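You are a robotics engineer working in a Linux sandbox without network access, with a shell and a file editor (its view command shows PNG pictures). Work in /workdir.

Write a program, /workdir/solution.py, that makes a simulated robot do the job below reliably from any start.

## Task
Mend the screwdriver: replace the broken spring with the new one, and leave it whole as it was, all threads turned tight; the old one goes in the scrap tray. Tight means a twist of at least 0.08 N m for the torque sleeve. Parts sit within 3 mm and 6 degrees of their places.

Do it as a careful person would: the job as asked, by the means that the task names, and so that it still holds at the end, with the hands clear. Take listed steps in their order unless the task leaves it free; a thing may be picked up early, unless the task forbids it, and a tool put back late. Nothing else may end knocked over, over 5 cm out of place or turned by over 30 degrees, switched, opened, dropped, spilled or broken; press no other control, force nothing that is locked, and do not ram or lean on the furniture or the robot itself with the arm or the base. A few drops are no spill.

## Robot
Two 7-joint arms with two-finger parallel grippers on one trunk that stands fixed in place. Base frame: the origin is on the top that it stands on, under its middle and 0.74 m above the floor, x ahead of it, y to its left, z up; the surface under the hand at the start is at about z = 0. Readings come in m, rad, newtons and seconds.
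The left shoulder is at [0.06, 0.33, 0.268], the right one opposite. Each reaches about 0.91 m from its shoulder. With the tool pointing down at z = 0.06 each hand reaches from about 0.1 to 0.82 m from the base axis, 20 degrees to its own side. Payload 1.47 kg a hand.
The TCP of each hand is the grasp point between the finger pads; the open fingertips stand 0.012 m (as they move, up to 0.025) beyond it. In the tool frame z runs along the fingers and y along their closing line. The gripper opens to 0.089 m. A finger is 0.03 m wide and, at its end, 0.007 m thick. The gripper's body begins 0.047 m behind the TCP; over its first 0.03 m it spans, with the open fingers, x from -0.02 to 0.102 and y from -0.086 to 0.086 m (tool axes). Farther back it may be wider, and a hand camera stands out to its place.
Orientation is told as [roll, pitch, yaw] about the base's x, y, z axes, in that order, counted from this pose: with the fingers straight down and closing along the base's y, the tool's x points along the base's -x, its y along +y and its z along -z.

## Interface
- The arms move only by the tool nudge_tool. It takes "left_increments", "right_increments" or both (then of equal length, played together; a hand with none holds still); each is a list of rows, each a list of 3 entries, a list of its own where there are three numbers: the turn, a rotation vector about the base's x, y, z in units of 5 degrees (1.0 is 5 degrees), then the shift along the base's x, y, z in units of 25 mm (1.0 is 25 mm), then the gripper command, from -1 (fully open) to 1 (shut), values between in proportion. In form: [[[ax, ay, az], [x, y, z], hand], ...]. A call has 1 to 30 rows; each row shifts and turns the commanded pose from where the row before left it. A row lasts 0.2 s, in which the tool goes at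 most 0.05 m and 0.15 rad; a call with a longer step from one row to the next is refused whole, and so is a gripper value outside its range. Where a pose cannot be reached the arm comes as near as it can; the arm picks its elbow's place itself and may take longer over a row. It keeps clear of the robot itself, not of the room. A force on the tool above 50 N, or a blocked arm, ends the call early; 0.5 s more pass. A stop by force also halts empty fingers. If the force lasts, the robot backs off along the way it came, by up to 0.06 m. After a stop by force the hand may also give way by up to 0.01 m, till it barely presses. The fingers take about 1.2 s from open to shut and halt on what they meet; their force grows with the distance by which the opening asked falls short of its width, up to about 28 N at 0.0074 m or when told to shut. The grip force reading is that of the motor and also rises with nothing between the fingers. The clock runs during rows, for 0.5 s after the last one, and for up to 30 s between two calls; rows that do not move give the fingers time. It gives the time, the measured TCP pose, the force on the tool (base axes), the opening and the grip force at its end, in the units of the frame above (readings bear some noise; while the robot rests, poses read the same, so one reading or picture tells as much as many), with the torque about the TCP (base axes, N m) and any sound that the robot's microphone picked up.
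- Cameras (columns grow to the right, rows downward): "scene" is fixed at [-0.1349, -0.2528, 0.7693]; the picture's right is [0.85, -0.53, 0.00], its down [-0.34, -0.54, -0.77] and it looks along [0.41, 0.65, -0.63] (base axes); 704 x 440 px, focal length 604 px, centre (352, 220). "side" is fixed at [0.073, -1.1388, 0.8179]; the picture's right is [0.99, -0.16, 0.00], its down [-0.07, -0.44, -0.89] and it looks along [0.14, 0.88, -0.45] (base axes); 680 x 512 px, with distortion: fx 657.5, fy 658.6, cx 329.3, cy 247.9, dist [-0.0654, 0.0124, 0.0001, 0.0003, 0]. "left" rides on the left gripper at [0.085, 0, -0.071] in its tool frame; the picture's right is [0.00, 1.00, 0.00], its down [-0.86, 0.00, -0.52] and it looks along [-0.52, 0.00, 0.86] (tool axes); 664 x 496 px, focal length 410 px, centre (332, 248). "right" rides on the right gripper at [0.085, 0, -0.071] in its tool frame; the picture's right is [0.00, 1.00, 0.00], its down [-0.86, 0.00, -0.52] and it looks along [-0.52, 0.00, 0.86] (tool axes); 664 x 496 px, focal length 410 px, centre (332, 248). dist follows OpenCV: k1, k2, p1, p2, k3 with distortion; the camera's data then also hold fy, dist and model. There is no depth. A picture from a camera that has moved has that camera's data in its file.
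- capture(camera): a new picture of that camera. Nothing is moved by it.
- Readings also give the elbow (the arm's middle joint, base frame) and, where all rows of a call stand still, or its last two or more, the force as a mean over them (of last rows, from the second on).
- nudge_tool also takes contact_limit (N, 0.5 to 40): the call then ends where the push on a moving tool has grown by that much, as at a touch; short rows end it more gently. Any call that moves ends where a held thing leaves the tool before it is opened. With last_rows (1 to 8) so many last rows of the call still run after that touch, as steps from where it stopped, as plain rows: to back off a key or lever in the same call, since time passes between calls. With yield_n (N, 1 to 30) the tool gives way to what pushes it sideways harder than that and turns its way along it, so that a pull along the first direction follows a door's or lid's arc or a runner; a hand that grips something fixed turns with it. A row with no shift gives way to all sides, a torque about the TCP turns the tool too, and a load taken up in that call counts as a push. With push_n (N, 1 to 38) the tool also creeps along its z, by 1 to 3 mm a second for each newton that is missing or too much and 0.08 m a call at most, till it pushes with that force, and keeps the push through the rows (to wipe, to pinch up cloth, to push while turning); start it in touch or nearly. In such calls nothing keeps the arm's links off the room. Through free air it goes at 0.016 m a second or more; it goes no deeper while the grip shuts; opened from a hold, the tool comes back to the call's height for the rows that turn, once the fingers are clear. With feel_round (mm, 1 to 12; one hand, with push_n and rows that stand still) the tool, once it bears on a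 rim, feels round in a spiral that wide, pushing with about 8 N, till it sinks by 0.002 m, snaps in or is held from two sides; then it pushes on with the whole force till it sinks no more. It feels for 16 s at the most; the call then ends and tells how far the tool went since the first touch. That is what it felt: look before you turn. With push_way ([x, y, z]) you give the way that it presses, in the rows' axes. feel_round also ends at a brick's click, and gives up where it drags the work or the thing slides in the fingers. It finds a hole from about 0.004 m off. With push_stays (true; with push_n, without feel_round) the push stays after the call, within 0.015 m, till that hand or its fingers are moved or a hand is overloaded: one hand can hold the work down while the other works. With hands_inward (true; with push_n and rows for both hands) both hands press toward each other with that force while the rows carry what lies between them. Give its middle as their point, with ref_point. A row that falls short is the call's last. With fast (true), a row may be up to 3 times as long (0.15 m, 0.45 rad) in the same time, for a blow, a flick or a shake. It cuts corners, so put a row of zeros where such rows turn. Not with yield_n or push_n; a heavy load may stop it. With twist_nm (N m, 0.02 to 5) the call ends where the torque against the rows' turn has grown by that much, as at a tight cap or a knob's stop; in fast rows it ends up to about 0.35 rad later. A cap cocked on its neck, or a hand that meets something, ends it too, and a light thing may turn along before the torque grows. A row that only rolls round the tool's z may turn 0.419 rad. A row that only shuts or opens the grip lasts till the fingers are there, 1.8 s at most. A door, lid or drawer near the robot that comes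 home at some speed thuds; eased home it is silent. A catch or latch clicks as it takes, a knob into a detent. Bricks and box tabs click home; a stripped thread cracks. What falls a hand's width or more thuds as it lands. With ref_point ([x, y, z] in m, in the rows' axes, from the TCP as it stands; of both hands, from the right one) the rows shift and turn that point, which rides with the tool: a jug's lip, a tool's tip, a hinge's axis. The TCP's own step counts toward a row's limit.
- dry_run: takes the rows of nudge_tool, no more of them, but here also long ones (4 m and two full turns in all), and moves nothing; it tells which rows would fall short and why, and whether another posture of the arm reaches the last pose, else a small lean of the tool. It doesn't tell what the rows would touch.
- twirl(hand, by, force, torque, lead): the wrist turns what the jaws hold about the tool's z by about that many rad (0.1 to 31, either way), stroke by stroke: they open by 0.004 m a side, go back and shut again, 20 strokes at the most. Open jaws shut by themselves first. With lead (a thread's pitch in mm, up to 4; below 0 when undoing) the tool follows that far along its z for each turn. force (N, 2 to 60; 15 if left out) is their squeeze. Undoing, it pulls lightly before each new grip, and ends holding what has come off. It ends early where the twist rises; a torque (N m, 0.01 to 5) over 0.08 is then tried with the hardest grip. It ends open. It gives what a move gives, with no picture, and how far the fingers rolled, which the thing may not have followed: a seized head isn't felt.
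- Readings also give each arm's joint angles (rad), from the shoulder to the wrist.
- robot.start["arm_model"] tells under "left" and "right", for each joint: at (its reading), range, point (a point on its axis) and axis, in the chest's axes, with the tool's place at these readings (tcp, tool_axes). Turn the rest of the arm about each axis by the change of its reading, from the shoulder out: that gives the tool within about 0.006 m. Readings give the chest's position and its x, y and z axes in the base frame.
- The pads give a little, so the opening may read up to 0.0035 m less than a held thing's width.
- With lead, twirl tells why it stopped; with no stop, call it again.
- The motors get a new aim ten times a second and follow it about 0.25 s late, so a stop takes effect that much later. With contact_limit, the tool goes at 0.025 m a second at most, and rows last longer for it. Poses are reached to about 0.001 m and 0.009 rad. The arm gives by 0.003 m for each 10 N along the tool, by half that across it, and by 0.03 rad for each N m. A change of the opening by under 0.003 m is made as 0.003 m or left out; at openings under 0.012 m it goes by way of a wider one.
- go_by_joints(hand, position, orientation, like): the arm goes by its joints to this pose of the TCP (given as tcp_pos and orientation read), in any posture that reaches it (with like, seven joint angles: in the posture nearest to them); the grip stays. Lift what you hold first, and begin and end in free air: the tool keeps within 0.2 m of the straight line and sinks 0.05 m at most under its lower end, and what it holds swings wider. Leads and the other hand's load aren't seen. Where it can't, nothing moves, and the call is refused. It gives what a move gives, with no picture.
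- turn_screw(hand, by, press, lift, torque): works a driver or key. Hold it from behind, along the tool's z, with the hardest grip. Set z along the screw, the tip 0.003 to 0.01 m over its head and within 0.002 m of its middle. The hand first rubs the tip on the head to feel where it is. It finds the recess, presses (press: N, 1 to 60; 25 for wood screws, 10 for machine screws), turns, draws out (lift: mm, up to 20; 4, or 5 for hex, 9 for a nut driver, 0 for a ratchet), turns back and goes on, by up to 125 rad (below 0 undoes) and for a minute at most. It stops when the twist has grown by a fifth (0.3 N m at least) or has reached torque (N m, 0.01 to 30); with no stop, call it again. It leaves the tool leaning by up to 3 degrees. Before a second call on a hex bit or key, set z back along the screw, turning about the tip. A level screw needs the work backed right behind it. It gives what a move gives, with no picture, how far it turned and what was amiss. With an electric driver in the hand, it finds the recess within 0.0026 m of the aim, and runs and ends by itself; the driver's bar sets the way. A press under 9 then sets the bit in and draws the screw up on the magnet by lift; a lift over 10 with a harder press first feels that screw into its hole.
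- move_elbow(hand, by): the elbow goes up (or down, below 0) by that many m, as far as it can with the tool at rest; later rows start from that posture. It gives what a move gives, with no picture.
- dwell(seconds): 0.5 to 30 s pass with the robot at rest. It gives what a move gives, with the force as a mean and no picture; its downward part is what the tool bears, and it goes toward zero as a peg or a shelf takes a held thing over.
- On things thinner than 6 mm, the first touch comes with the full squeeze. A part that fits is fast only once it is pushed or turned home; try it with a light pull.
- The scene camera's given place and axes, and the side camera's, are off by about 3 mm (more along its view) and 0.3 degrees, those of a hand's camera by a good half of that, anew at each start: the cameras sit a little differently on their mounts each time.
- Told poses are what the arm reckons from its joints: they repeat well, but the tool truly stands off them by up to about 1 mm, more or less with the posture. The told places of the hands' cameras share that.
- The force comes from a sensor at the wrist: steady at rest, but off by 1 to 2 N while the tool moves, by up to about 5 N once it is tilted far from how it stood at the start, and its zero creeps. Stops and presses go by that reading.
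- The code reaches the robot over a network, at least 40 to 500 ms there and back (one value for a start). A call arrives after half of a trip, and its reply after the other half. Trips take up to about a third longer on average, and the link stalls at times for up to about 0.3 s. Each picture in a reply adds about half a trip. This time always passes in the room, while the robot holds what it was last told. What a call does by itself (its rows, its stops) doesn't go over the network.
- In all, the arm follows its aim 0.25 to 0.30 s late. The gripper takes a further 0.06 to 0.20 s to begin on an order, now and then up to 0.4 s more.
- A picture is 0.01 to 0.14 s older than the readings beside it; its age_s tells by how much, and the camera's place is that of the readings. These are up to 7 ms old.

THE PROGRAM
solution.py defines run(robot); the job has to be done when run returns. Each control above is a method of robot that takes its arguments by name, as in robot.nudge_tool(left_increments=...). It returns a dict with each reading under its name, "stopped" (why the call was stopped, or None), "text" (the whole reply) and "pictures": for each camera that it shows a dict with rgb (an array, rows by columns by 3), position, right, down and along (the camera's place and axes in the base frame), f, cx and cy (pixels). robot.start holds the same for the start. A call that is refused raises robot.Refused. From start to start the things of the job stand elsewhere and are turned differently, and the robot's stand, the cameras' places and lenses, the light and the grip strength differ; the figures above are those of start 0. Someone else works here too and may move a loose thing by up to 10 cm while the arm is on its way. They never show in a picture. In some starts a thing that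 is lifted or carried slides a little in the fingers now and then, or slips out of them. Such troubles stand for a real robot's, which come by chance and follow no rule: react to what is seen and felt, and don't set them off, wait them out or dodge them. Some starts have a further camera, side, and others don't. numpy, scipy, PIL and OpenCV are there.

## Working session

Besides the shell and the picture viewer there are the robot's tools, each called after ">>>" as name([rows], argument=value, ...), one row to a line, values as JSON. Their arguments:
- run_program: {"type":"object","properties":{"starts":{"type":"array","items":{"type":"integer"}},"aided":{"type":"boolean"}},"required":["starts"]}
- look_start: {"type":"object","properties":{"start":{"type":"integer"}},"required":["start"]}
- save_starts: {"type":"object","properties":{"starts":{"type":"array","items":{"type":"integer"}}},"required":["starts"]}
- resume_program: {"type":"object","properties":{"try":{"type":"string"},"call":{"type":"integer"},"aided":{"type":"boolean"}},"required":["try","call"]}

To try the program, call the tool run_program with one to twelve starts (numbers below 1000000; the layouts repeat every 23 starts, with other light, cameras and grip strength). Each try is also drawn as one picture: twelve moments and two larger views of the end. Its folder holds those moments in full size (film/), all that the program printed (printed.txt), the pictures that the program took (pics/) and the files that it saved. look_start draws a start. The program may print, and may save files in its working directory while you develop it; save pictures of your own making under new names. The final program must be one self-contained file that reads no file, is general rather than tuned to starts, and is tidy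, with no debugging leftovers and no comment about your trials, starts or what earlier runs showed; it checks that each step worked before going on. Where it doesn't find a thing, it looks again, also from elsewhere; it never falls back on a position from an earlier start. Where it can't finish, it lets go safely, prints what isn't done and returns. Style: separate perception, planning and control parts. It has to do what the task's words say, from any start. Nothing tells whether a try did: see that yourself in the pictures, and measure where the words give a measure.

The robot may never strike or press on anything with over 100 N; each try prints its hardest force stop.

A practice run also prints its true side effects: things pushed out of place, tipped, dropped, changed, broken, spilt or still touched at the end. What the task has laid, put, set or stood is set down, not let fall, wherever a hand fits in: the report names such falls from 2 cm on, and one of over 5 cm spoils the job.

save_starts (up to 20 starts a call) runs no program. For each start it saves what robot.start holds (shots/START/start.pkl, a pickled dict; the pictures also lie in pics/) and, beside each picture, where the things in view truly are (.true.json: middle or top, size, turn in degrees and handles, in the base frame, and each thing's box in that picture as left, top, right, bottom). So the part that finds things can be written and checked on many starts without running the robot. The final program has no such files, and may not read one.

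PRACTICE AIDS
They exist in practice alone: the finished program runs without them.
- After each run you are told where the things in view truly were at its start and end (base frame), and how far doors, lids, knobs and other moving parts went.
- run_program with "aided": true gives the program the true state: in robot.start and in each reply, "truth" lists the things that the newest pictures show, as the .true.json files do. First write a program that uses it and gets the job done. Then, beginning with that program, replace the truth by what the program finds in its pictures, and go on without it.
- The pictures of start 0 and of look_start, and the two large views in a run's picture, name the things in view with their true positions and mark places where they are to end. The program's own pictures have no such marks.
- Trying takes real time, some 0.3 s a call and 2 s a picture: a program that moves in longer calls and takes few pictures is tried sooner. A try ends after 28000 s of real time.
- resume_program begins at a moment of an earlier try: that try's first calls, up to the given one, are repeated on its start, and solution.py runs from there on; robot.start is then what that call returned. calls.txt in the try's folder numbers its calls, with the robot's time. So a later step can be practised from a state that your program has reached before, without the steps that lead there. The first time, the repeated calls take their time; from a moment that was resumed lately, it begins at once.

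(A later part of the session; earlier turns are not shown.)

```bash
cd /workdir; mkdir -p dev tmp; cat > dev/summ.py <<'E'
import pickle,json,numpy as np
from PIL import Image
for s in range(23):
    d=pickle.load(open(f'shots/{s}/start.pkl','rb'))
    t=json.load(open(f'shots/{s}/pics/000_scene.true.json'))
    print(s,'L',d['left_tcp_pos'],d['left_orientation'],'R',d['right_tcp_pos'],d['right_orientation'],'chest',d['chest position'],list(d['pictures']), d['pictures']['scene']['position'], d['arm_model']['left']['point'][0],d['arm_model']['right']['point'][0])
    for th in t['things']:
        print('    ',th['name'],th.get('centre',th.get('top')),th['size'],th['yaw'],th.get('tilt'),th.get('foot_top_z'),th.get('box'))
E
python3 dev/summ.py
```

```text
0 L [0.0683, 0.7302, 0.3706] [0.0, 0.0, 0.002] R [0.3183, 0.037, 0.3889] [0.0, 0.0, 0.0] chest [-0.0001, -0.0001, 0.268] ['scene', 'right', 'left', 'side'] [-0.1349 -0.2528  0.7693] [0.06, 0.33, 0.0] [0.06, -0.33, 0.0]
     new spring [0.177, 0.221, 0.01] [0.021, 0.02, 0.02] 125.0 0 [0.0, 0.02] [348, 362, 361, 381]
     torque sleeve [0.2, 0.31, 0.174] [0.036, 0.036, 0.045] -90.0 0 [0.152, 0.197] [323, 233, 348, 272]
     scrap tray [0.18, 0.47, 0.004] [0.114, 0.094] -90.0 None None None
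     clutch leaflet [0.445, 0.242, 0.133] [0.42, 0.193, 0.265] -74.0 0 [0.0, 0.265] [351, 112, 661, 403]
     purple and green fan jig [0.349, -0.113, 0.031] [0.164, 0.178, 0.061] -90.0 0 [0.0, 0.061] [568, 408, 648, 440]
     wide white plug [0.202, -0.109, 0.005] [0.017, 0.01, 0.044] -90.0 90 [0.0, 0.01] None
     cordless screwdriver [0.2, 0.31, 0.114] [0.05, 0.042, 0.211] -90.0 0 [0.008, 0.219] [318, 229, 355, 334]
     narrow white plug [0.201, -0.156, 0.005] [0.013, 0.01, 0.042] -90.0 90 [0.0, 0.01] None
1 L [0.0679, 0.7307, 0.3525] [0.002, 0.0, 0.0] R [0.3191, 0.0254, 0.4152] [0.002, -0.002, 0.002] chest [-0.0, 0.0001, 0.268] ['scene', 'right', 'left', 'side'] [-0.1526 -0.3438  0.7478] [0.06, 0.33, 0.0] [0.06, -0.33, 0.0]
     new spring [0.053, 0.18, 0.01] [0.021, 0.02, 0.02] -43.0 0 [0.0, 0.02] [317, 387, 331, 406]
     torque sleeve [0.2, 0.31, 0.174] [0.036, 0.036, 0.045] -90.0 0 [0.152, 0.197] [362, 215, 386, 252]
     scrap tray [0.18, 0.47, 0.004] [0.114, 0.094] -90.0 None None None
     purple and green fan jig [0.349, -0.113, 0.031] [0.164, 0.178, 0.061] -90.0 0 [0.0, 0.061] [556, 400, 667, 440]
     clutch leaflet [0.44, 0.293, 0.133] [0.42, 0.193, 0.265] -94.0 0 [0.0, 0.265] [396, 96, 637, 379]
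     scrap tray [0.18, 0.47, 0.015] [0.12, 0.1, 0.03] -90.0 0 [0.0, 0.03] [308, 227, 360, 286]
2 L [0.0686, 0.7302, 0.3998] [0.0, 0.0, 0.0] R [0.3185, 0.0262, 0.3903] [-0.002, 0.0, 0.002] chest [-0.0, 0.0, 0.268] ['scene', 'right', 'left', 'side'] [-0.1814 -0.2175  0.8259] [0.06, 0.33, 0.0] [0.06, -0.33, 0.0]
     new spring [0.13, 0.249, 0.01] [0.021, 0.02, 0.02] -85.0 0 [0.0, 0.02] [306, 346, 319, 363]
     torque sleeve [0.2, 0.31, 0.174] [0.036, 0.036, 0.045] -90.0 0 [0.152, 0.197] [309, 223, 334, 260]
     scrap tray [0.18, 0.47, 0.004] [0.114, 0.094] -90.0 None None None
     clutch leaflet [0.442, 0.226, 0.133] [0.42, 0.193, 0.265] -80.0 0 [0.0, 0.265] [337, 97, 625, 374]
     purple and green fan jig [0.349, -0.113, 0.031] [0.164, 0.178, 0.061] -90.0 0 [0.0, 0.061] [504, 362, 670, 440]
     wide white plug [0.202, -0.109, 0.005] [0.017, 0.01, 0.044] -90.0 90 [0.0, 0.01] None
     cordless screwdriver [0.2, 0.31, 0.114] [0.05, 0.042, 0.211] -90.0 0 [0.008, 0.219] [306, 220, 342, 317]
     narrow white plug [0.201, -0.157, 0.005] [0.013, 0.01, 0.042] -90.0 90 [0.0, 0.01] None
3 L [0.0682, 0.7303, 0.4532] [0.002, 0.0, 0.0] R [0.3919, 0.0005, 0.3884] [0.0, 0.0, -0.002] chest [0.0002, -0.0, 0.2681] ['scene', 'right', 'left', 'side'] [-0.057  -0.3397  0.7615] [0.06, 0.33, 0.0] [0.06, -0.33, 0.0]
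     new spring [0.291, 0.384, 0.01] [0.021, 0.02, 0.02] -106.0 0 [0.0, 0.02] [371, 311, 383, 326]
     torque sleeve [0.2, 0.31, 0.174] [0.036, 0.036, 0.045] -90.0 0 [0.152, 0.197] [332, 265, 357, 304]
     scrap tray [0.18, 0.47, 0.004] [0.114, 0.094] -90.0 None None None
     clutch leaflet [0.456, 0.215, 0.133] [0.42, 0.193, 0.265] -79.0 0 [0.0, 0.265] [387, 162, 690, 440]
     purple and green fan jig [0.349, -0.113, 0.031] [0.164, 0.178, 0.061] -90.0 0 [0.0, 0.061] None
     wide white plug [0.202, -0.109, 0.005] [0.017, 0.01, 0.044] -90.0 90 [0.0, 0.01] None
4 L [0.0683, 0.7302, 0.4185] [-0.002, 0.0, 0.0] R [0.3864, 0.0621, 0.3578] [0.0, 0.0, 0.0] chest [-0.0001, 0.0, 0.2678] ['scene', 'right', 'left', 'side'] [-0.3951 -0.4632  0.8965] [0.06, 0.33, 0.0] [0.06, -0.33, 0.0]
     new spring [0.272, 0.147, 0.01] [0.021, 0.02, 0.02] -5.0 0 [0.0, 0.02] [419, 333, 430, 345]
     torque sleeve [0.2, 0.31, 0.174] [0.036, 0.036, 0.045] -90.0 0 [0.152, 0.197] [338, 236, 357, 264]
     scrap tray [0.18, 0.47, 0.004] [0.114, 0.094] -90.0 None None None
     purple and green fan jig [0.349, -0.113, 0.031] [0.164, 0.178, 0.061] -90.0 0 [0.0, 0.061] [489, 344, 587, 408]
     clutch leaflet [0.491, 0.308, 0.133] [0.42, 0.193, 0.265] -93.0 0 [0.0, 0.265] [360, 128, 543, 330]
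     cordless screwdriver [0.2, 0.31, 0.114] [0.05, 0.042, 0.211] -90.0 0 [0.008, 0.219] [334, 231, 362, 314]
5 L [0.0688, 0.7305, 0.3694] [0.001, 0.0, -0.002] R [0.4624, 0.0222, 0.3502] [0.0, 0.0, 0.0] chest [-0.0, 0.0, 0.268] ['scene', 'right', 'left', 'side'] [ 0.342  -0.1258  1.0033] [0.06, 0.33, 0.0] [0.06, -0.33, 0.0]
     new spring [0.082, 0.112, 0.01] [0.021, 0.02, 0.02] 32.0 0 [0.0, 0.02] [292, 353, 305, 368]
     torque sleeve [0.2, 0.31, 0.174] [0.036, 0.036, 0.045] -90.0 0 [0.152, 0.197] [413, 242, 439, 277]
     scrap tray [0.18, 0.47, 0.004] [0.114, 0.094] -90.0 None None None
     purple and green fan jig [0.349, -0.113, 0.031] [0.164, 0.178, 0.061] -90.0 0 [0.0, 0.061] None
     clutch leaflet [0.394, 0.323, 0.133] [0.42, 0.193, 0.265] -98.0 0 [0.0, 0.265] [400, 209, 671, 440]
     wide white plug [0.202, -0.109, 0.005] [0.017, 0.01, 0.044] -90.0 90 [0.0, 0.01] None
6 L [0.0685, 0.7305, 0.4004] [0.0, 0.0, 0.0] R [0.3198, 0.0113, 0.4527] [0.0, 0.0, 0.0] chest [-0.0001, -0.0001, 0.2679] ['scene', 'right', 'left', 'side'] [-0.2317 -0.2197  0.8208] [0.06, 0.33, 0.0] [0.06, -0.33, 0.0]
     new spring [0.158, 0.249, 0.01] [0.021, 0.02, 0.02] 8.0 0 [0.0, 0.02] [335, 347, 347, 364]
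     torque sleeve [0.2, 0.31, 0.174] [0.036, 0.036, 0.045] -90.0 0 [0.152, 0.197] [323, 233, 347, 270]
     scrap tray [0.18, 0.47, 0.004] [0.114, 0.094] -90.0 None None None
     clutch leaflet [0.452, 0.214, 0.133] [0.42, 0.193, 0.265] -86.0 0 [0.0, 0.265] [357, 109, 639, 383]
     purple and green fan jig [0.349, -0.113, 0.031] [0.164, 0.178, 0.061] -90.0 0 [0.0, 0.061] [521, 361, 686, 440]
7 L [0.0686, 0.7304, 0.3886] [0.0, 0.0, 0.0] R [0.3152, 0.0569, 0.3836] [0.0, 0.0, 0.0] chest [0.0, 0.0001, 0.2682] ['scene', 'right', 'left', 'side'] [-0.1994 -0.3002  1.2178] [0.06, 0.33, 0.0] [0.06, -0.33, 0.0]
     new spring [0.195, 0.153, 0.01] [0.021, 0.02, 0.02] 42.0 0 [0.0, 0.02] [374, 299, 383, 310]
     torque sleeve [0.2, 0.31, 0.174] [0.036, 0.036, 0.045] -90.0 0 [0.152, 0.197] [329, 201, 346, 227]
     scrap tray [0.18, 0.47, 0.004] [0.114, 0.094] -90.0 None None None
     clutch leaflet [0.459, 0.207, 0.133] [0.42, 0.193, 0.265] -84.0 0 [0.0, 0.265] [364, 94, 560, 315]
     purple and green fan jig [0.349, -0.113, 0.031] [0.164, 0.178, 0.061] -90.0 0 [0.0, 0.061] [458, 307, 562, 413]
     cordless screwdriver [0.2, 0.31, 0.114] [0.05, 0.042, 0.211] -90.0 0 [0.008, 0.219] [326, 202, 352, 261]
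     wide white plug [0.202, -0.109, 0.005] [0.017, 0.01, 0.044] -90.0 90 [0.0, 0.01] [450, 390, 469, 406]
     narrow white plug [0.201, -0.157, 0.005] [0.013, 0.01, 0.042] -90.0 90 [0.0, 0.01] [466, 411, 484, 425]
8 L [0.0683, 0.7298, 0.3498] [-0.002, -0.002, 0.0] R [0.3169, 0.0463, 0.3835] [0.0, 0.0, 0.0] chest [-0.0, -0.0001, 0.268] ['scene', 'right', 'left', 'side'] [-0.0724 -0.3367  0.6943] [0.06, 0.33, 0.0] [0.06, -0.33, 0.0]
     new spring [0.054, 0.215, 0.01] [0.021, 0.02, 0.02] -34.0 0 [0.0, 0.02] [308, 381, 323, 401]
     torque sleeve [0.2, 0.31, 0.174] [0.036, 0.036, 0.045] -90.0 0 [0.152, 0.197] [380, 223, 406, 262]
     scrap tray [0.18, 0.47, 0.004] [0.114, 0.094] -90.0 None None None
     purple and green fan jig [0.349, -0.113, 0.031] [0.164, 0.178, 0.061] -90.0 0 [0.0, 0.061] None
     cordless screwdriver [0.2, 0.31, 0.114] [0.05, 0.042, 0.211] -90.0 0 [0.008, 0.219] [372, 217, 406, 328]
     wide white plug [0.202, -0.109, 0.005] [0.017, 0.01, 0.044] -90.0 90 [0.0, 0.01] None
     narrow white plug [0.201, -0.157, 0.005] [0.013, 0.01, 0.042] -90.0 90 [0.0, 0.01] None
     scrap tray [0.18, 0.47, 0.015] [0.12, 0.1, 0.03] -90.0 0 [0.0, 0.03] [325, 236, 378, 295]
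9 L [0.0684, 0.7303, 0.351] [0.0, 0.0, 0.0] R [0.3186, 0.0295, 0.4476] [0.0, -0.002, 0.0] chest [-0.0001, -0.0002, 0.2679] ['scene', 'right', 'left', 'side'] [-0.1222 -0.1796  0.9521] [0.06, 0.33, 0.0] [0.06, -0.33, 0.0]
     new spring [0.07, 0.092, 0.01] [0.021, 0.02, 0.02] 10.0 0 [0.0, 0.02] [349, 363, 361, 378]
     torque sleeve [0.2, 0.31, 0.174] [0.036, 0.036, 0.045] -90.0 0 [0.152, 0.197] [334, 173, 356, 206]
     scrap tray [0.18, 0.47, 0.004] [0.114, 0.094] -90.0 None None None
     purple and green fan jig [0.349, -0.113, 0.031] [0.164, 0.178, 0.061] -90.0 0 [0.0, 0.061] [493, 311, 638, 440]
     scrap tray [0.18, 0.47, 0.015] [0.12, 0.1, 0.03] -90.0 0 [0.0, 0.03] [290, 189, 328, 219]
10 L [0.0691, 0.7306, 0.3632] [0.0, 0.0, -0.002] R [0.3915, 0.0106, 0.3826] [0.0, 0.0, 0.0] chest [0.0002, 0.0, 0.268] ['scene', 'right', 'left', 'side'] [0.3383 0.9851 0.8716] [0.06, 0.33, 0.0] [0.06, -0.33, 0.0]
     new spring [0.239, 0.262, 0.01] [0.021, 0.02, 0.02] 84.0 0 [0.0, 0.02] [250, 241, 262, 256]
     torque sleeve [0.2, 0.36, 0.174] [0.036, 0.036, 0.045] -90.0 0 [0.152, 0.197] [272, 200, 298, 237]
     scrap tray [0.18, 0.52, 0.004] [0.114, 0.094] -90.0 None None None
     purple and green fan jig [0.349, -0.063, 0.031] [0.164, 0.178, 0.061] -90.0 0 [0.0, 0.061] [129, 108, 212, 175]
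     clutch leaflet [0.4, 0.27, 0.133] [0.42, 0.193, 0.265] -96.0 0 [0.0, 0.265] [87, 94, 241, 401]
     wide white plug [0.202, -0.059, 0.005] [0.017, 0.01, 0.044] -90.0 90 [0.0, 0.01] [223, 135, 243, 145]
     scrap tray [0.18, 0.52, 0.015] [0.12, 0.1, 0.03] -90.0 0 [0.0, 0.03] [295, 309, 378, 396]
     narrow white plug [0.201, -0.107, 0.005] [0.013, 0.01, 0.042] -90.0 90 [0.0, 0.01] [219, 123, 238, 132]
     channel chart [0.541, -0.285, 0.133] [0.42, 0.188, 0.265] -90.0 0 [0.0, 0.265] [0, 0, 105, 188]
11 L [0.0683, 0.7305, 0.3911] [0.0, 0.0, 0.0] R [0.3194, 0.0243, 0.3896] [-0.002, 0.0, 0.0] chest [0.0001, 0.0, 0.268] ['scene', 'right', 'left', 'side'] [-0.1494 -0.3491  0.666 ] [0.06, 0.33, 0.0] [0.06, -0.33, 0.0]
     new spring [0.164, 0.23, 0.01] [0.021, 0.02, 0.02] -17.0 0 [0.0, 0.02] [334, 353, 347, 371]
     torque sleeve [0.2, 0.31, 0.174] [0.036, 0.036, 0.045] -90.0 0 [0.152, 0.197] [322, 221, 347, 259]
     scrap tray [0.18, 0.47, 0.004] [0.114, 0.094] -90.0 None None None
     clutch leaflet [0.397, 0.201, 0.133] [0.42, 0.193, 0.265] -93.0 0 [0.0, 0.265] [362, 128, 629, 440]
     purple and green fan jig [0.349, -0.113, 0.031] [0.164, 0.178, 0.061] -90.0 0 [0.0, 0.061] [534, 397, 648, 440]
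     wide white plug [0.202, -0.109, 0.005] [0.017, 0.01, 0.044] -90.0 90 [0.0, 0.01] None
     cordless screwdriver [0.2, 0.31, 0.114] [0.05, 0.042, 0.211] -90.0 0 [0.008, 0.219] [318, 214, 354, 327]
12 L [0.0683, 0.7304, 0.45] [0.0, 0.0, 0.0] R [0.4337, -0.3294, 0.3575] [-0.004, -0.002, 0.002] chest [-0.0001, 0.0002, 0.2681] ['scene', 'right', 'left', 'side'] [0.3084 0.8569 1.045 ] [0.06, 0.33, 0.0] [0.06, -0.33, 0.0]
     new spring [0.22, 0.42, 0.01] [0.021, 0.02, 0.02] 73.0 0 [0.0, 0.02] [278, 298, 290, 311]
     torque sleeve [0.2, 0.36, 0.174] [0.036, 0.036, 0.045] -90.0 0 [0.152, 0.197] [257, 214, 282, 247]
     scrap tray [0.18, 0.52, 0.004] [0.114, 0.094] -90.0 None None None
     channel chart [0.541, -0.285, 0.133] [0.42, 0.188, 0.265] -90.0 0 [0.0, 0.265] [0, 13, 88, 196]
     ageing supply [0.33, -0.285, 0.038] [0.216, 0.14, 0.075] -90.0 0 [0.0, 0.075] [60, 14, 158, 115]
     pink and blue fan jig [0.349, -0.507, 0.031] [0.164, 0.178, 0.061] -90.0 0 [0.0, 0.061] [32, 0, 118, 54]
     purple and green fan jig [0.349, -0.063, 0.031] [0.164, 0.178, 0.061] -90.0 0 [0.0, 0.061] [81, 95, 185, 183]
     wide red plug [0.202, -0.193, 0.005] [0.017, 0.01, 0.044] -90.0 90 [0.0, 0.01] [170, 77, 189, 88]
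13 L [0.0692, 0.7303, 0.4126] [0.0, -0.002, -0.002] R [0.314, 0.0621, 0.413] [0.002, 0.0, -0.002] chest [-0.0001, -0.0001, 0.2681] ['scene', 'right', 'left', 'side'] [0.3984 1.07   0.7124] [0.06, 0.33, 0.0] [0.06, -0.33, 0.0]
     new spring [0.201, 0.164, 0.01] [0.021, 0.02, 0.02] 138.0 0 [0.0, 0.02] [251, 257, 263, 270]
     torque sleeve [0.2, 0.31, 0.174] [0.036, 0.036, 0.045] -90.0 0 [0.152, 0.197] [261, 214, 287, 251]
     scrap tray [0.18, 0.47, 0.004] [0.114, 0.094] -90.0 None None None
     clutch leaflet [0.43, 0.282, 0.133] [0.42, 0.193, 0.265] -106.0 0 [0.0, 0.265] [13, 142, 209, 440]
     purple and green fan jig [0.349, -0.113, 0.031] [0.164, 0.178, 0.061] -90.0 0 [0.0, 0.061] [133, 168, 201, 228]
     cordless screwdriver [0.2, 0.31, 0.114] [0.05, 0.042, 0.211] -90.0 0 [0.008, 0.219] [263, 208, 296, 314]
14 L [0.0688, 0.7304, 0.3611] [0.0, 0.0, 0.0] R [0.3864, 0.0651, 0.3292] [0.002, -0.002, 0.0] chest [-0.0001, 0.0, 0.2679] ['scene', 'right', 'left', 'side'] [-0.0539 -0.3169  0.6704] [0.06, 0.33, 0.0] [0.06, -0.33, 0.0]
     new spring [0.318, 0.379, 0.01] [0.021, 0.02, 0.02] -7.0 0 [0.0, 0.02] [412, 302, 425, 318]
     torque sleeve [0.2, 0.31, 0.174] [0.036, 0.036, 0.045] -90.0 0 [0.152, 0.197] [356, 247, 383, 289]
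     scrap tray [0.18, 0.47, 0.004] [0.114, 0.094] -90.0 None None None
     clutch leaflet [0.489, 0.293, 0.133] [0.42, 0.193, 0.265] -90.0 0 [0.0, 0.265] [426, 121, 687, 440]
     purple and green fan jig [0.349, -0.113, 0.031] [0.164, 0.178, 0.061] -90.0 0 [0.0, 0.061] None
     cordless screwdriver [0.2, 0.31, 0.114] [0.05, 0.042, 0.211] -90.0 0 [0.008, 0.219] [350, 241, 387, 360]
15 L [0.0681, 0.7305, 0.3921] [-0.002, 0.0, 0.0] R [0.391, 0.0201, 0.3623] [0.0, 0.0, 0.0] chest [-0.0001, 0.0001, 0.2681] ['scene', 'right', 'left', 'side'] [-0.1899 -0.1621  0.9218] [0.06, 0.33, 0.0] [0.06, -0.33, 0.0]
     new spring [0.073, 0.205, 0.01] [0.021, 0.02, 0.02] -159.0 0 [0.0, 0.02] [303, 354, 316, 370]
     torque sleeve [0.2, 0.31, 0.174] [0.036, 0.036, 0.045] -90.0 0 [0.152, 0.197] [309, 203, 332, 238]
     scrap tray [0.18, 0.47, 0.004] [0.114, 0.094] -90.0 None None None
     clutch leaflet [0.41, 0.209, 0.133] [0.42, 0.193, 0.265] -99.0 0 [0.0, 0.265] [338, 68, 590, 359]
     purple and green fan jig [0.349, -0.113, 0.031] [0.164, 0.178, 0.061] -90.0 0 [0.0, 0.061] [498, 315, 646, 440]
     wide white plug [0.202, -0.109, 0.005] [0.017, 0.01, 0.044] -90.0 90 [0.0, 0.01] [511, 435, 525, 440]
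16 L [0.0684, 0.7305, 0.3503] [0.0, 0.0, 0.0] R [0.3178, 0.0391, 0.3716] [0.0, 0.0, 0.0] chest [-0.0001, -0.0002, 0.2679] ['scene', 'right', 'left', 'side'] [-0.1763 -0.1764  0.8818] [0.06, 0.33, 0.0] [0.06, -0.33, 0.0]
     new spring [0.041, 0.199, 0.01] [0.021, 0.02, 0.02] 143.0 0 [0.0, 0.02] [311, 351, 324, 368]
     torque sleeve [0.2, 0.31, 0.174] [0.036, 0.036, 0.045] -90.0 0 [0.152, 0.197] [343, 185, 367, 221]
     scrap tray [0.18, 0.47, 0.004] [0.114, 0.094] -90.0 None None None
     purple and green fan jig [0.349, -0.113, 0.031] [0.164, 0.178, 0.061] -90.0 0 [0.0, 0.061] [522, 325, 682, 440]
     clutch leaflet [0.456, 0.281, 0.133] [0.42, 0.193, 0.265] -87.0 0 [0.0, 0.265] [360, 34, 608, 310]
     wide white plug [0.202, -0.109, 0.005] [0.017, 0.01, 0.044] -90.0 90 [0.0, 0.01] None
     cordless screwdriver [0.2, 0.31, 0.114] [0.05, 0.042, 0.211] -90.0 0 [0.008, 0.219] [337, 184, 372, 273]
     scrap tray [0.18, 0.47, 0.015] [0.12, 0.1, 0.03] -90.0 0 [0.0, 0.03] [296, 206, 333, 241]
17 L [0.0686, 0.7304, 0.364] [0.0, 0.0, 0.0] R [0.3181, 0.0377, 0.4368] [0.0, 0.0, 0.0] chest [0.0001, -0.0001, 0.2681] ['scene', 'right', 'left', 'side'] [-0.4028 -0.616   0.8356] [0.06, 0.33, 0.0] [0.06, -0.33, 0.0]
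     new spring [0.026, 0.22, 0.01] [0.021, 0.02, 0.02] -173.0 0 [0.0, 0.02] [320, 333, 330, 347]
     torque sleeve [0.2, 0.31, 0.174] [0.036, 0.036, 0.045] -90.0 0 [0.152, 0.197] [366, 214, 384, 241]
     scrap tray [0.18, 0.47, 0.004] [0.114, 0.094] -90.0 None None None
     clutch leaflet [0.422, 0.25, 0.133] [0.42, 0.193, 0.265] -110.0 0 [0.0, 0.265] [404, 137, 548, 342]
     purple and green fan jig [0.349, -0.113, 0.031] [0.164, 0.178, 0.061] -90.0 0 [0.0, 0.061] None
18 L [0.0678, 0.7305, 0.447] [0.0, 0.0, 0.0] R [0.3866, 0.0626, 0.3286] [0.0, 0.0, 0.0] chest [-0.0002, -0.0002, 0.2681] ['scene', 'right', 'left', 'side'] [-0.1617 -0.1868  0.7973] [0.06, 0.33, 0.0] [0.06, -0.33, 0.0]
     new spring [0.277, 0.249, 0.01] [0.021, 0.02, 0.02] -95.0 0 [0.0, 0.02] [383, 316, 396, 332]
     torque sleeve [0.2, 0.31, 0.174] [0.036, 0.036, 0.045] -90.0 0 [0.152, 0.197] [314, 234, 339, 273]
     scrap tray [0.18, 0.47, 0.004] [0.114, 0.094] -90.0 None None None
     clutch leaflet [0.449, 0.218, 0.133] [0.42, 0.193, 0.265] -92.0 0 [0.0, 0.265] [358, 96, 651, 404]
     purple and green fan jig [0.349, -0.113, 0.031] [0.164, 0.178, 0.061] -90.0 0 [0.0, 0.061] [538, 382, 690, 440]
     cordless screwdriver [0.2, 0.31, 0.114] [0.05, 0.042, 0.211] -90.0 0 [0.008, 0.219] [310, 231, 348, 332]
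19 L [0.1868, 0.7098, 0.3925] [0.0, 0.0, 0.0] R [0.3876, 0.056, 0.3566] [0.0, 0.0, -0.002] chest [0.0, 0.0, 0.268] ['scene', 'right', 'left', 'side'] [-0.0925 -0.3148  0.6838] [0.06, 0.33, 0.0] [0.06, -0.33, 0.0]
     new spring [0.213, 0.205, 0.01] [0.021, 0.02, 0.02] 132.0 0 [0.0, 0.02] [368, 374, 382, 394]
     torque sleeve [0.2, 0.31, 0.174] [0.036, 0.036, 0.045] -90.0 0 [0.152, 0.197] [320, 235, 347, 276]
     scrap tray [0.18, 0.47, 0.004] [0.114, 0.094] -90.0 None None None
     clutch leaflet [0.421, 0.278, 0.133] [0.42, 0.193, 0.265] -85.0 0 [0.0, 0.265] [347, 116, 634, 427]
     purple and green fan jig [0.349, -0.113, 0.031] [0.164, 0.178, 0.061] -90.0 0 [0.0, 0.061] None
     cordless screwdriver [0.2, 0.31, 0.114] [0.05, 0.042, 0.211] -90.0 0 [0.008, 0.219] [317, 229, 354, 345]
20 L [0.0689, 0.7306, 0.381] [0.002, 0.0, 0.0] R [0.3169, 0.0501, 0.3881] [0.0, -0.002, -0.002] chest [0.0, 0.0001, 0.2681] ['scene', 'right', 'left', 'side'] [-0.4277 -0.5126  1.4795] [0.06, 0.33, 0.0] [0.06, -0.33, 0.0]
     new spring [0.1, 0.137, 0.01] [0.021, 0.02, 0.02] -46.0 0 [0.0, 0.02] [366, 321, 374, 331]
     torque sleeve [0.2, 0.31, 0.174] [0.036, 0.036, 0.045] -90.0 0 [0.152, 0.197] [356, 223, 370, 243]
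     scrap tray [0.18, 0.47, 0.004] [0.114, 0.094] -90.0 None None None
     purple and green fan jig [0.349, -0.113, 0.031] [0.164, 0.178, 0.061] -90.0 0 [0.0, 0.061] [455, 305, 519, 373]
     cordless screwdriver [0.2, 0.31, 0.114] [0.05, 0.042, 0.211] -90.0 0 [0.008, 0.219] [352, 223, 372, 272]
     wide white plug [0.202, -0.109, 0.005] [0.017, 0.01, 0.044] -90.0 90 [0.0, 0.01] [450, 368, 465, 380]
     clutch leaflet [0.43, 0.356, 0.133] [0.42, 0.193, 0.265] -101.0 0 [0.0, 0.265] [359, 116, 473, 285]
     narrow white plug [0.201, -0.157, 0.005] [0.013, 0.01, 0.042] -90.0 90 [0.0, 0.01] [464, 383, 476, 391]
21 L [0.0682, 0.7305, 0.3643] [0.0, 0.0, 0.0] R [0.3202, 0.0105, 0.4479] [-0.002, 0.0, -0.002] chest [-0.0001, -0.0, 0.2683] ['scene', 'right', 'left', 'side'] [0.4734 0.9091 0.8829] [0.06, 0.33, 0.0] [0.06, -0.33, 0.0]
     new spring [0.22, 0.175, 0.01] [0.021, 0.02, 0.02] -88.0 0 [0.0, 0.02] [214, 247, 226, 262]
     torque sleeve [0.2, 0.36, 0.174] [0.036, 0.036, 0.045] -90.0 0 [0.152, 0.197] [261, 233, 287, 270]
     scrap tray [0.18, 0.52, 0.004] [0.114, 0.094] -90.0 None None None
     purple and green fan jig [0.349, -0.063, 0.031] [0.164, 0.178, 0.061] -90.0 0 [0.0, 0.061] [46, 162, 162, 237]
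     scrap tray [0.18, 0.52, 0.015] [0.12, 0.1, 0.03] -90.0 0 [0.0, 0.03] [303, 327, 395, 419]
22 L [0.0685, 0.7304, 0.4335] [0.0, 0.0, 0.0] R [0.3189, 0.03, 0.4394] [0.0, 0.0, 0.0] chest [-0.0, 0.0, 0.2679] ['scene', 'right', 'left', 'side'] [0.315  1.0088 0.8416] [0.06, 0.33, 0.0] [0.06, -0.33, 0.0]
     new spring [0.302, 0.372, 0.01] [0.021, 0.02, 0.02] -153.0 0 [0.0, 0.02] [236, 325, 250, 340]
     torque sleeve [0.2, 0.31, 0.174] [0.036, 0.036, 0.045] -90.0 0 [0.152, 0.197] [274, 206, 298, 242]
     scrap tray [0.18, 0.47, 0.004] [0.114, 0.094] -90.0 None None None
     purple and green fan jig [0.349, -0.113, 0.031] [0.164, 0.178, 0.061] -90.0 0 [0.0, 0.061] [135, 124, 226, 199]
```

```bash
cd /workdir; cat > dev/mont.py <<'E'
import sys
from PIL import Image, ImageDraw
def mont(files,out,cols=3,w=None,labels=None):
    ims=[Image.open(f).convert('RGB') if isinstance(f,str) else f for f in files]
    if w: ims=[i.resize((w,int(i.height*w/i.width)),Image.LANCZOS) for i in ims]
    W=max(i.width for i in ims);H=max(i.height for i in ims)
    rows=(len(ims)+cols-1)//cols
    M=Image.new('RGB',(W*cols,H*rows))
    for k,i in enumerate(ims):
        M.paste(i,(W*(k%cols),H*(k//cols)))
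        ImageDraw.Draw(M).text((W*(k%cols)+3,H*(k//cols)+3),str(labels[k] if labels else k),fill=(255,255,0))
    M.save(out)
E
cd dev; python3 -c "
from mont import mont
mont([f'../shots/{s}/pics/000_scene.png' for s in range(12)],'../tmp/a.png',3,600)
mont([f'../shots/{s}/pics/000_scene.png' for s in range(12,23)],'../tmp/b.png',3,600,list(range(12,23)))
"
```

```text
(no output)
```

View /workdir/tmp/a.png

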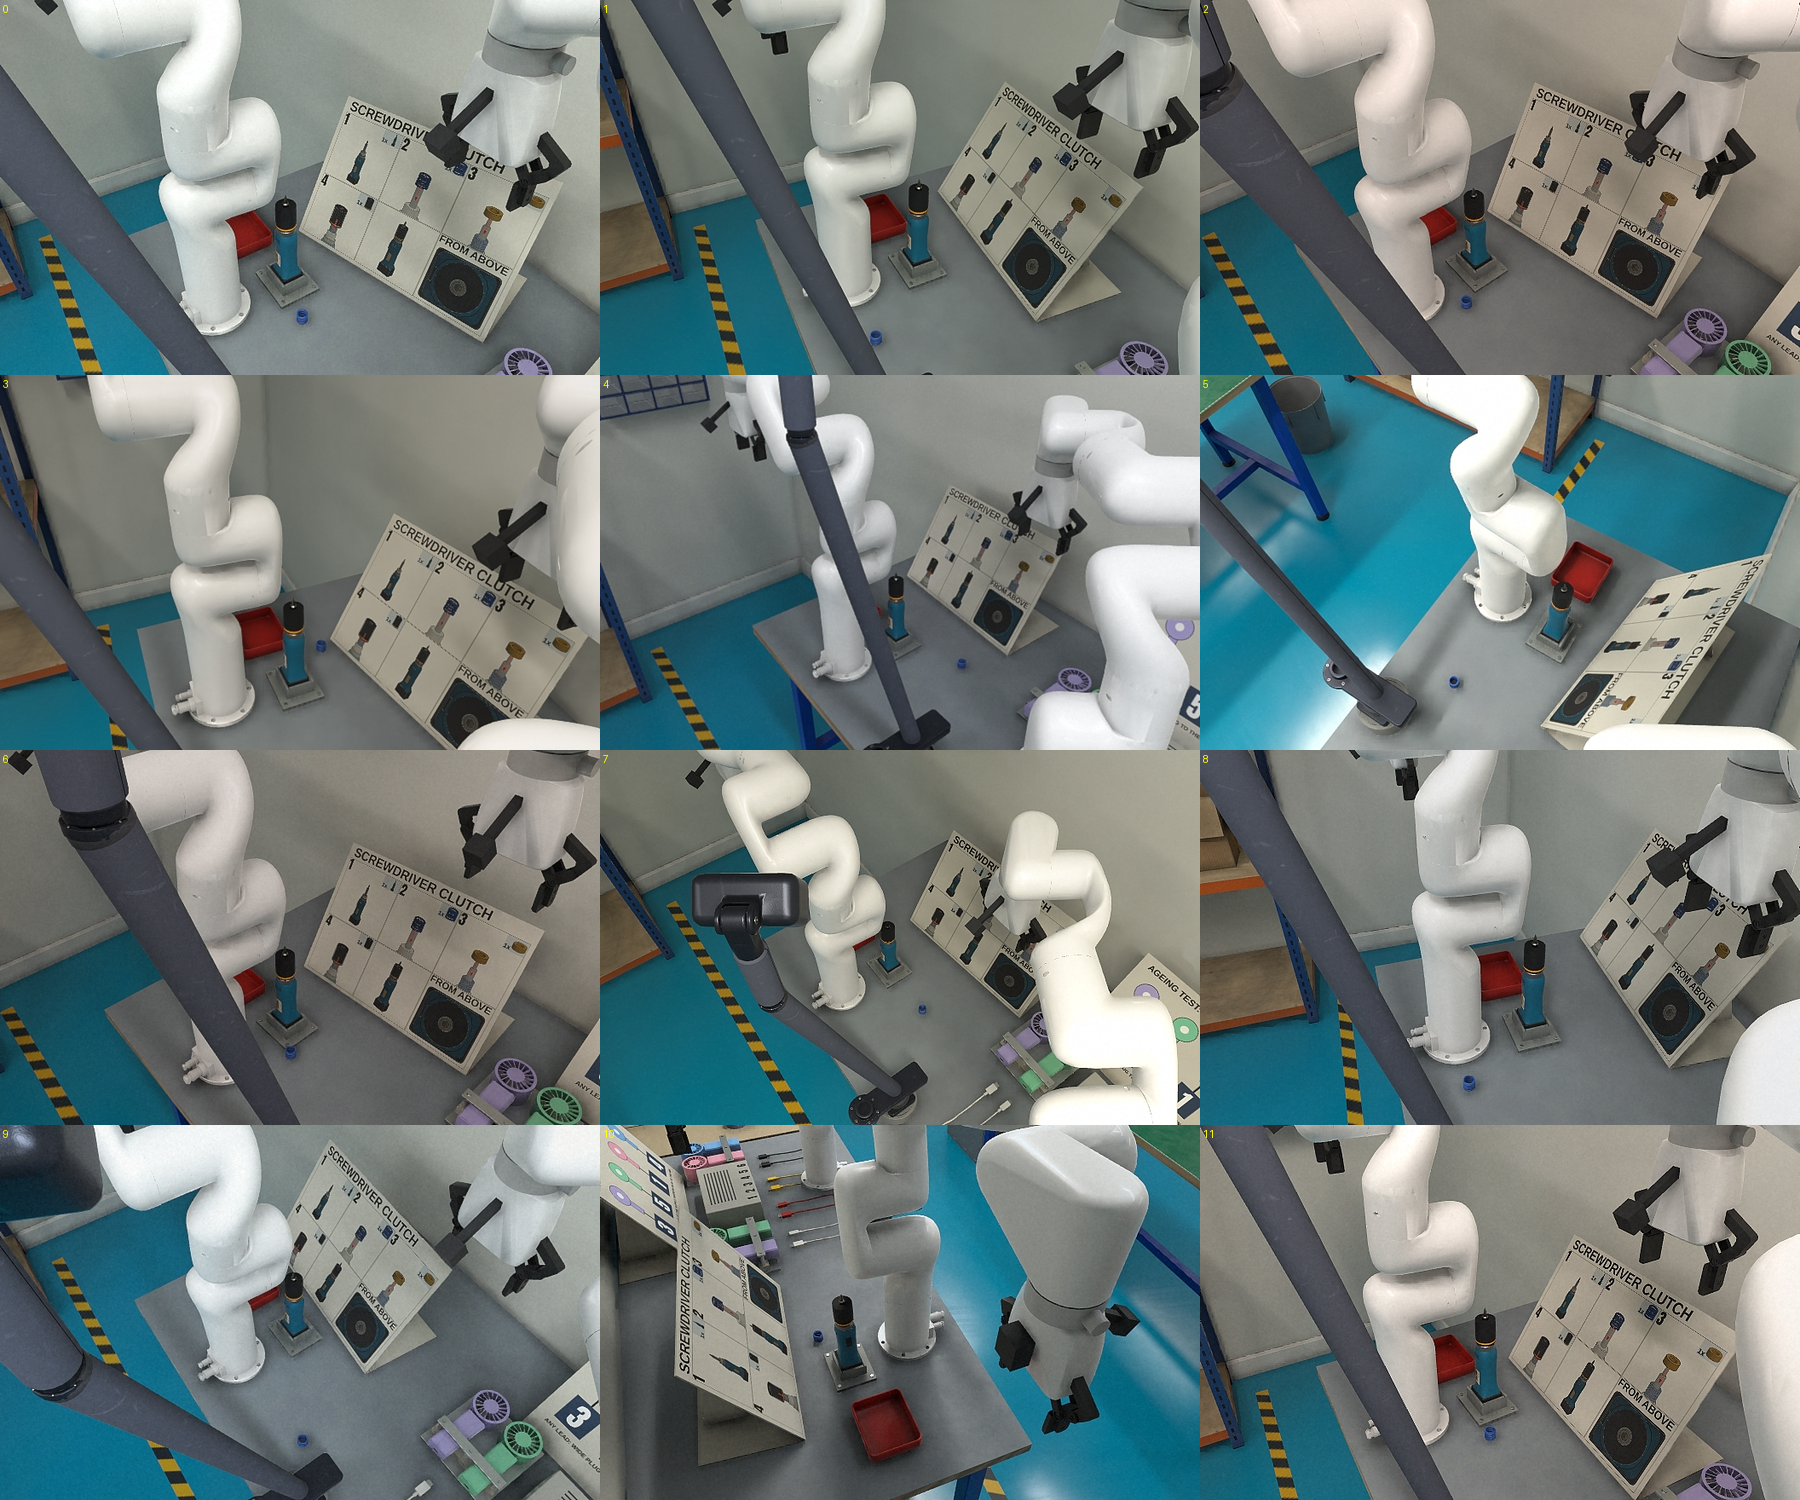

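```bash
cd /workdir; python3 -c "
from PIL import Image
i=Image.open('shots/3/pics/000_scene.png').crop((270,150,704,440)); i.resize((i.width*3,i.height*3),Image.LANCZOS).save('tmp/a.png')
"
```

```text
(no output)
```

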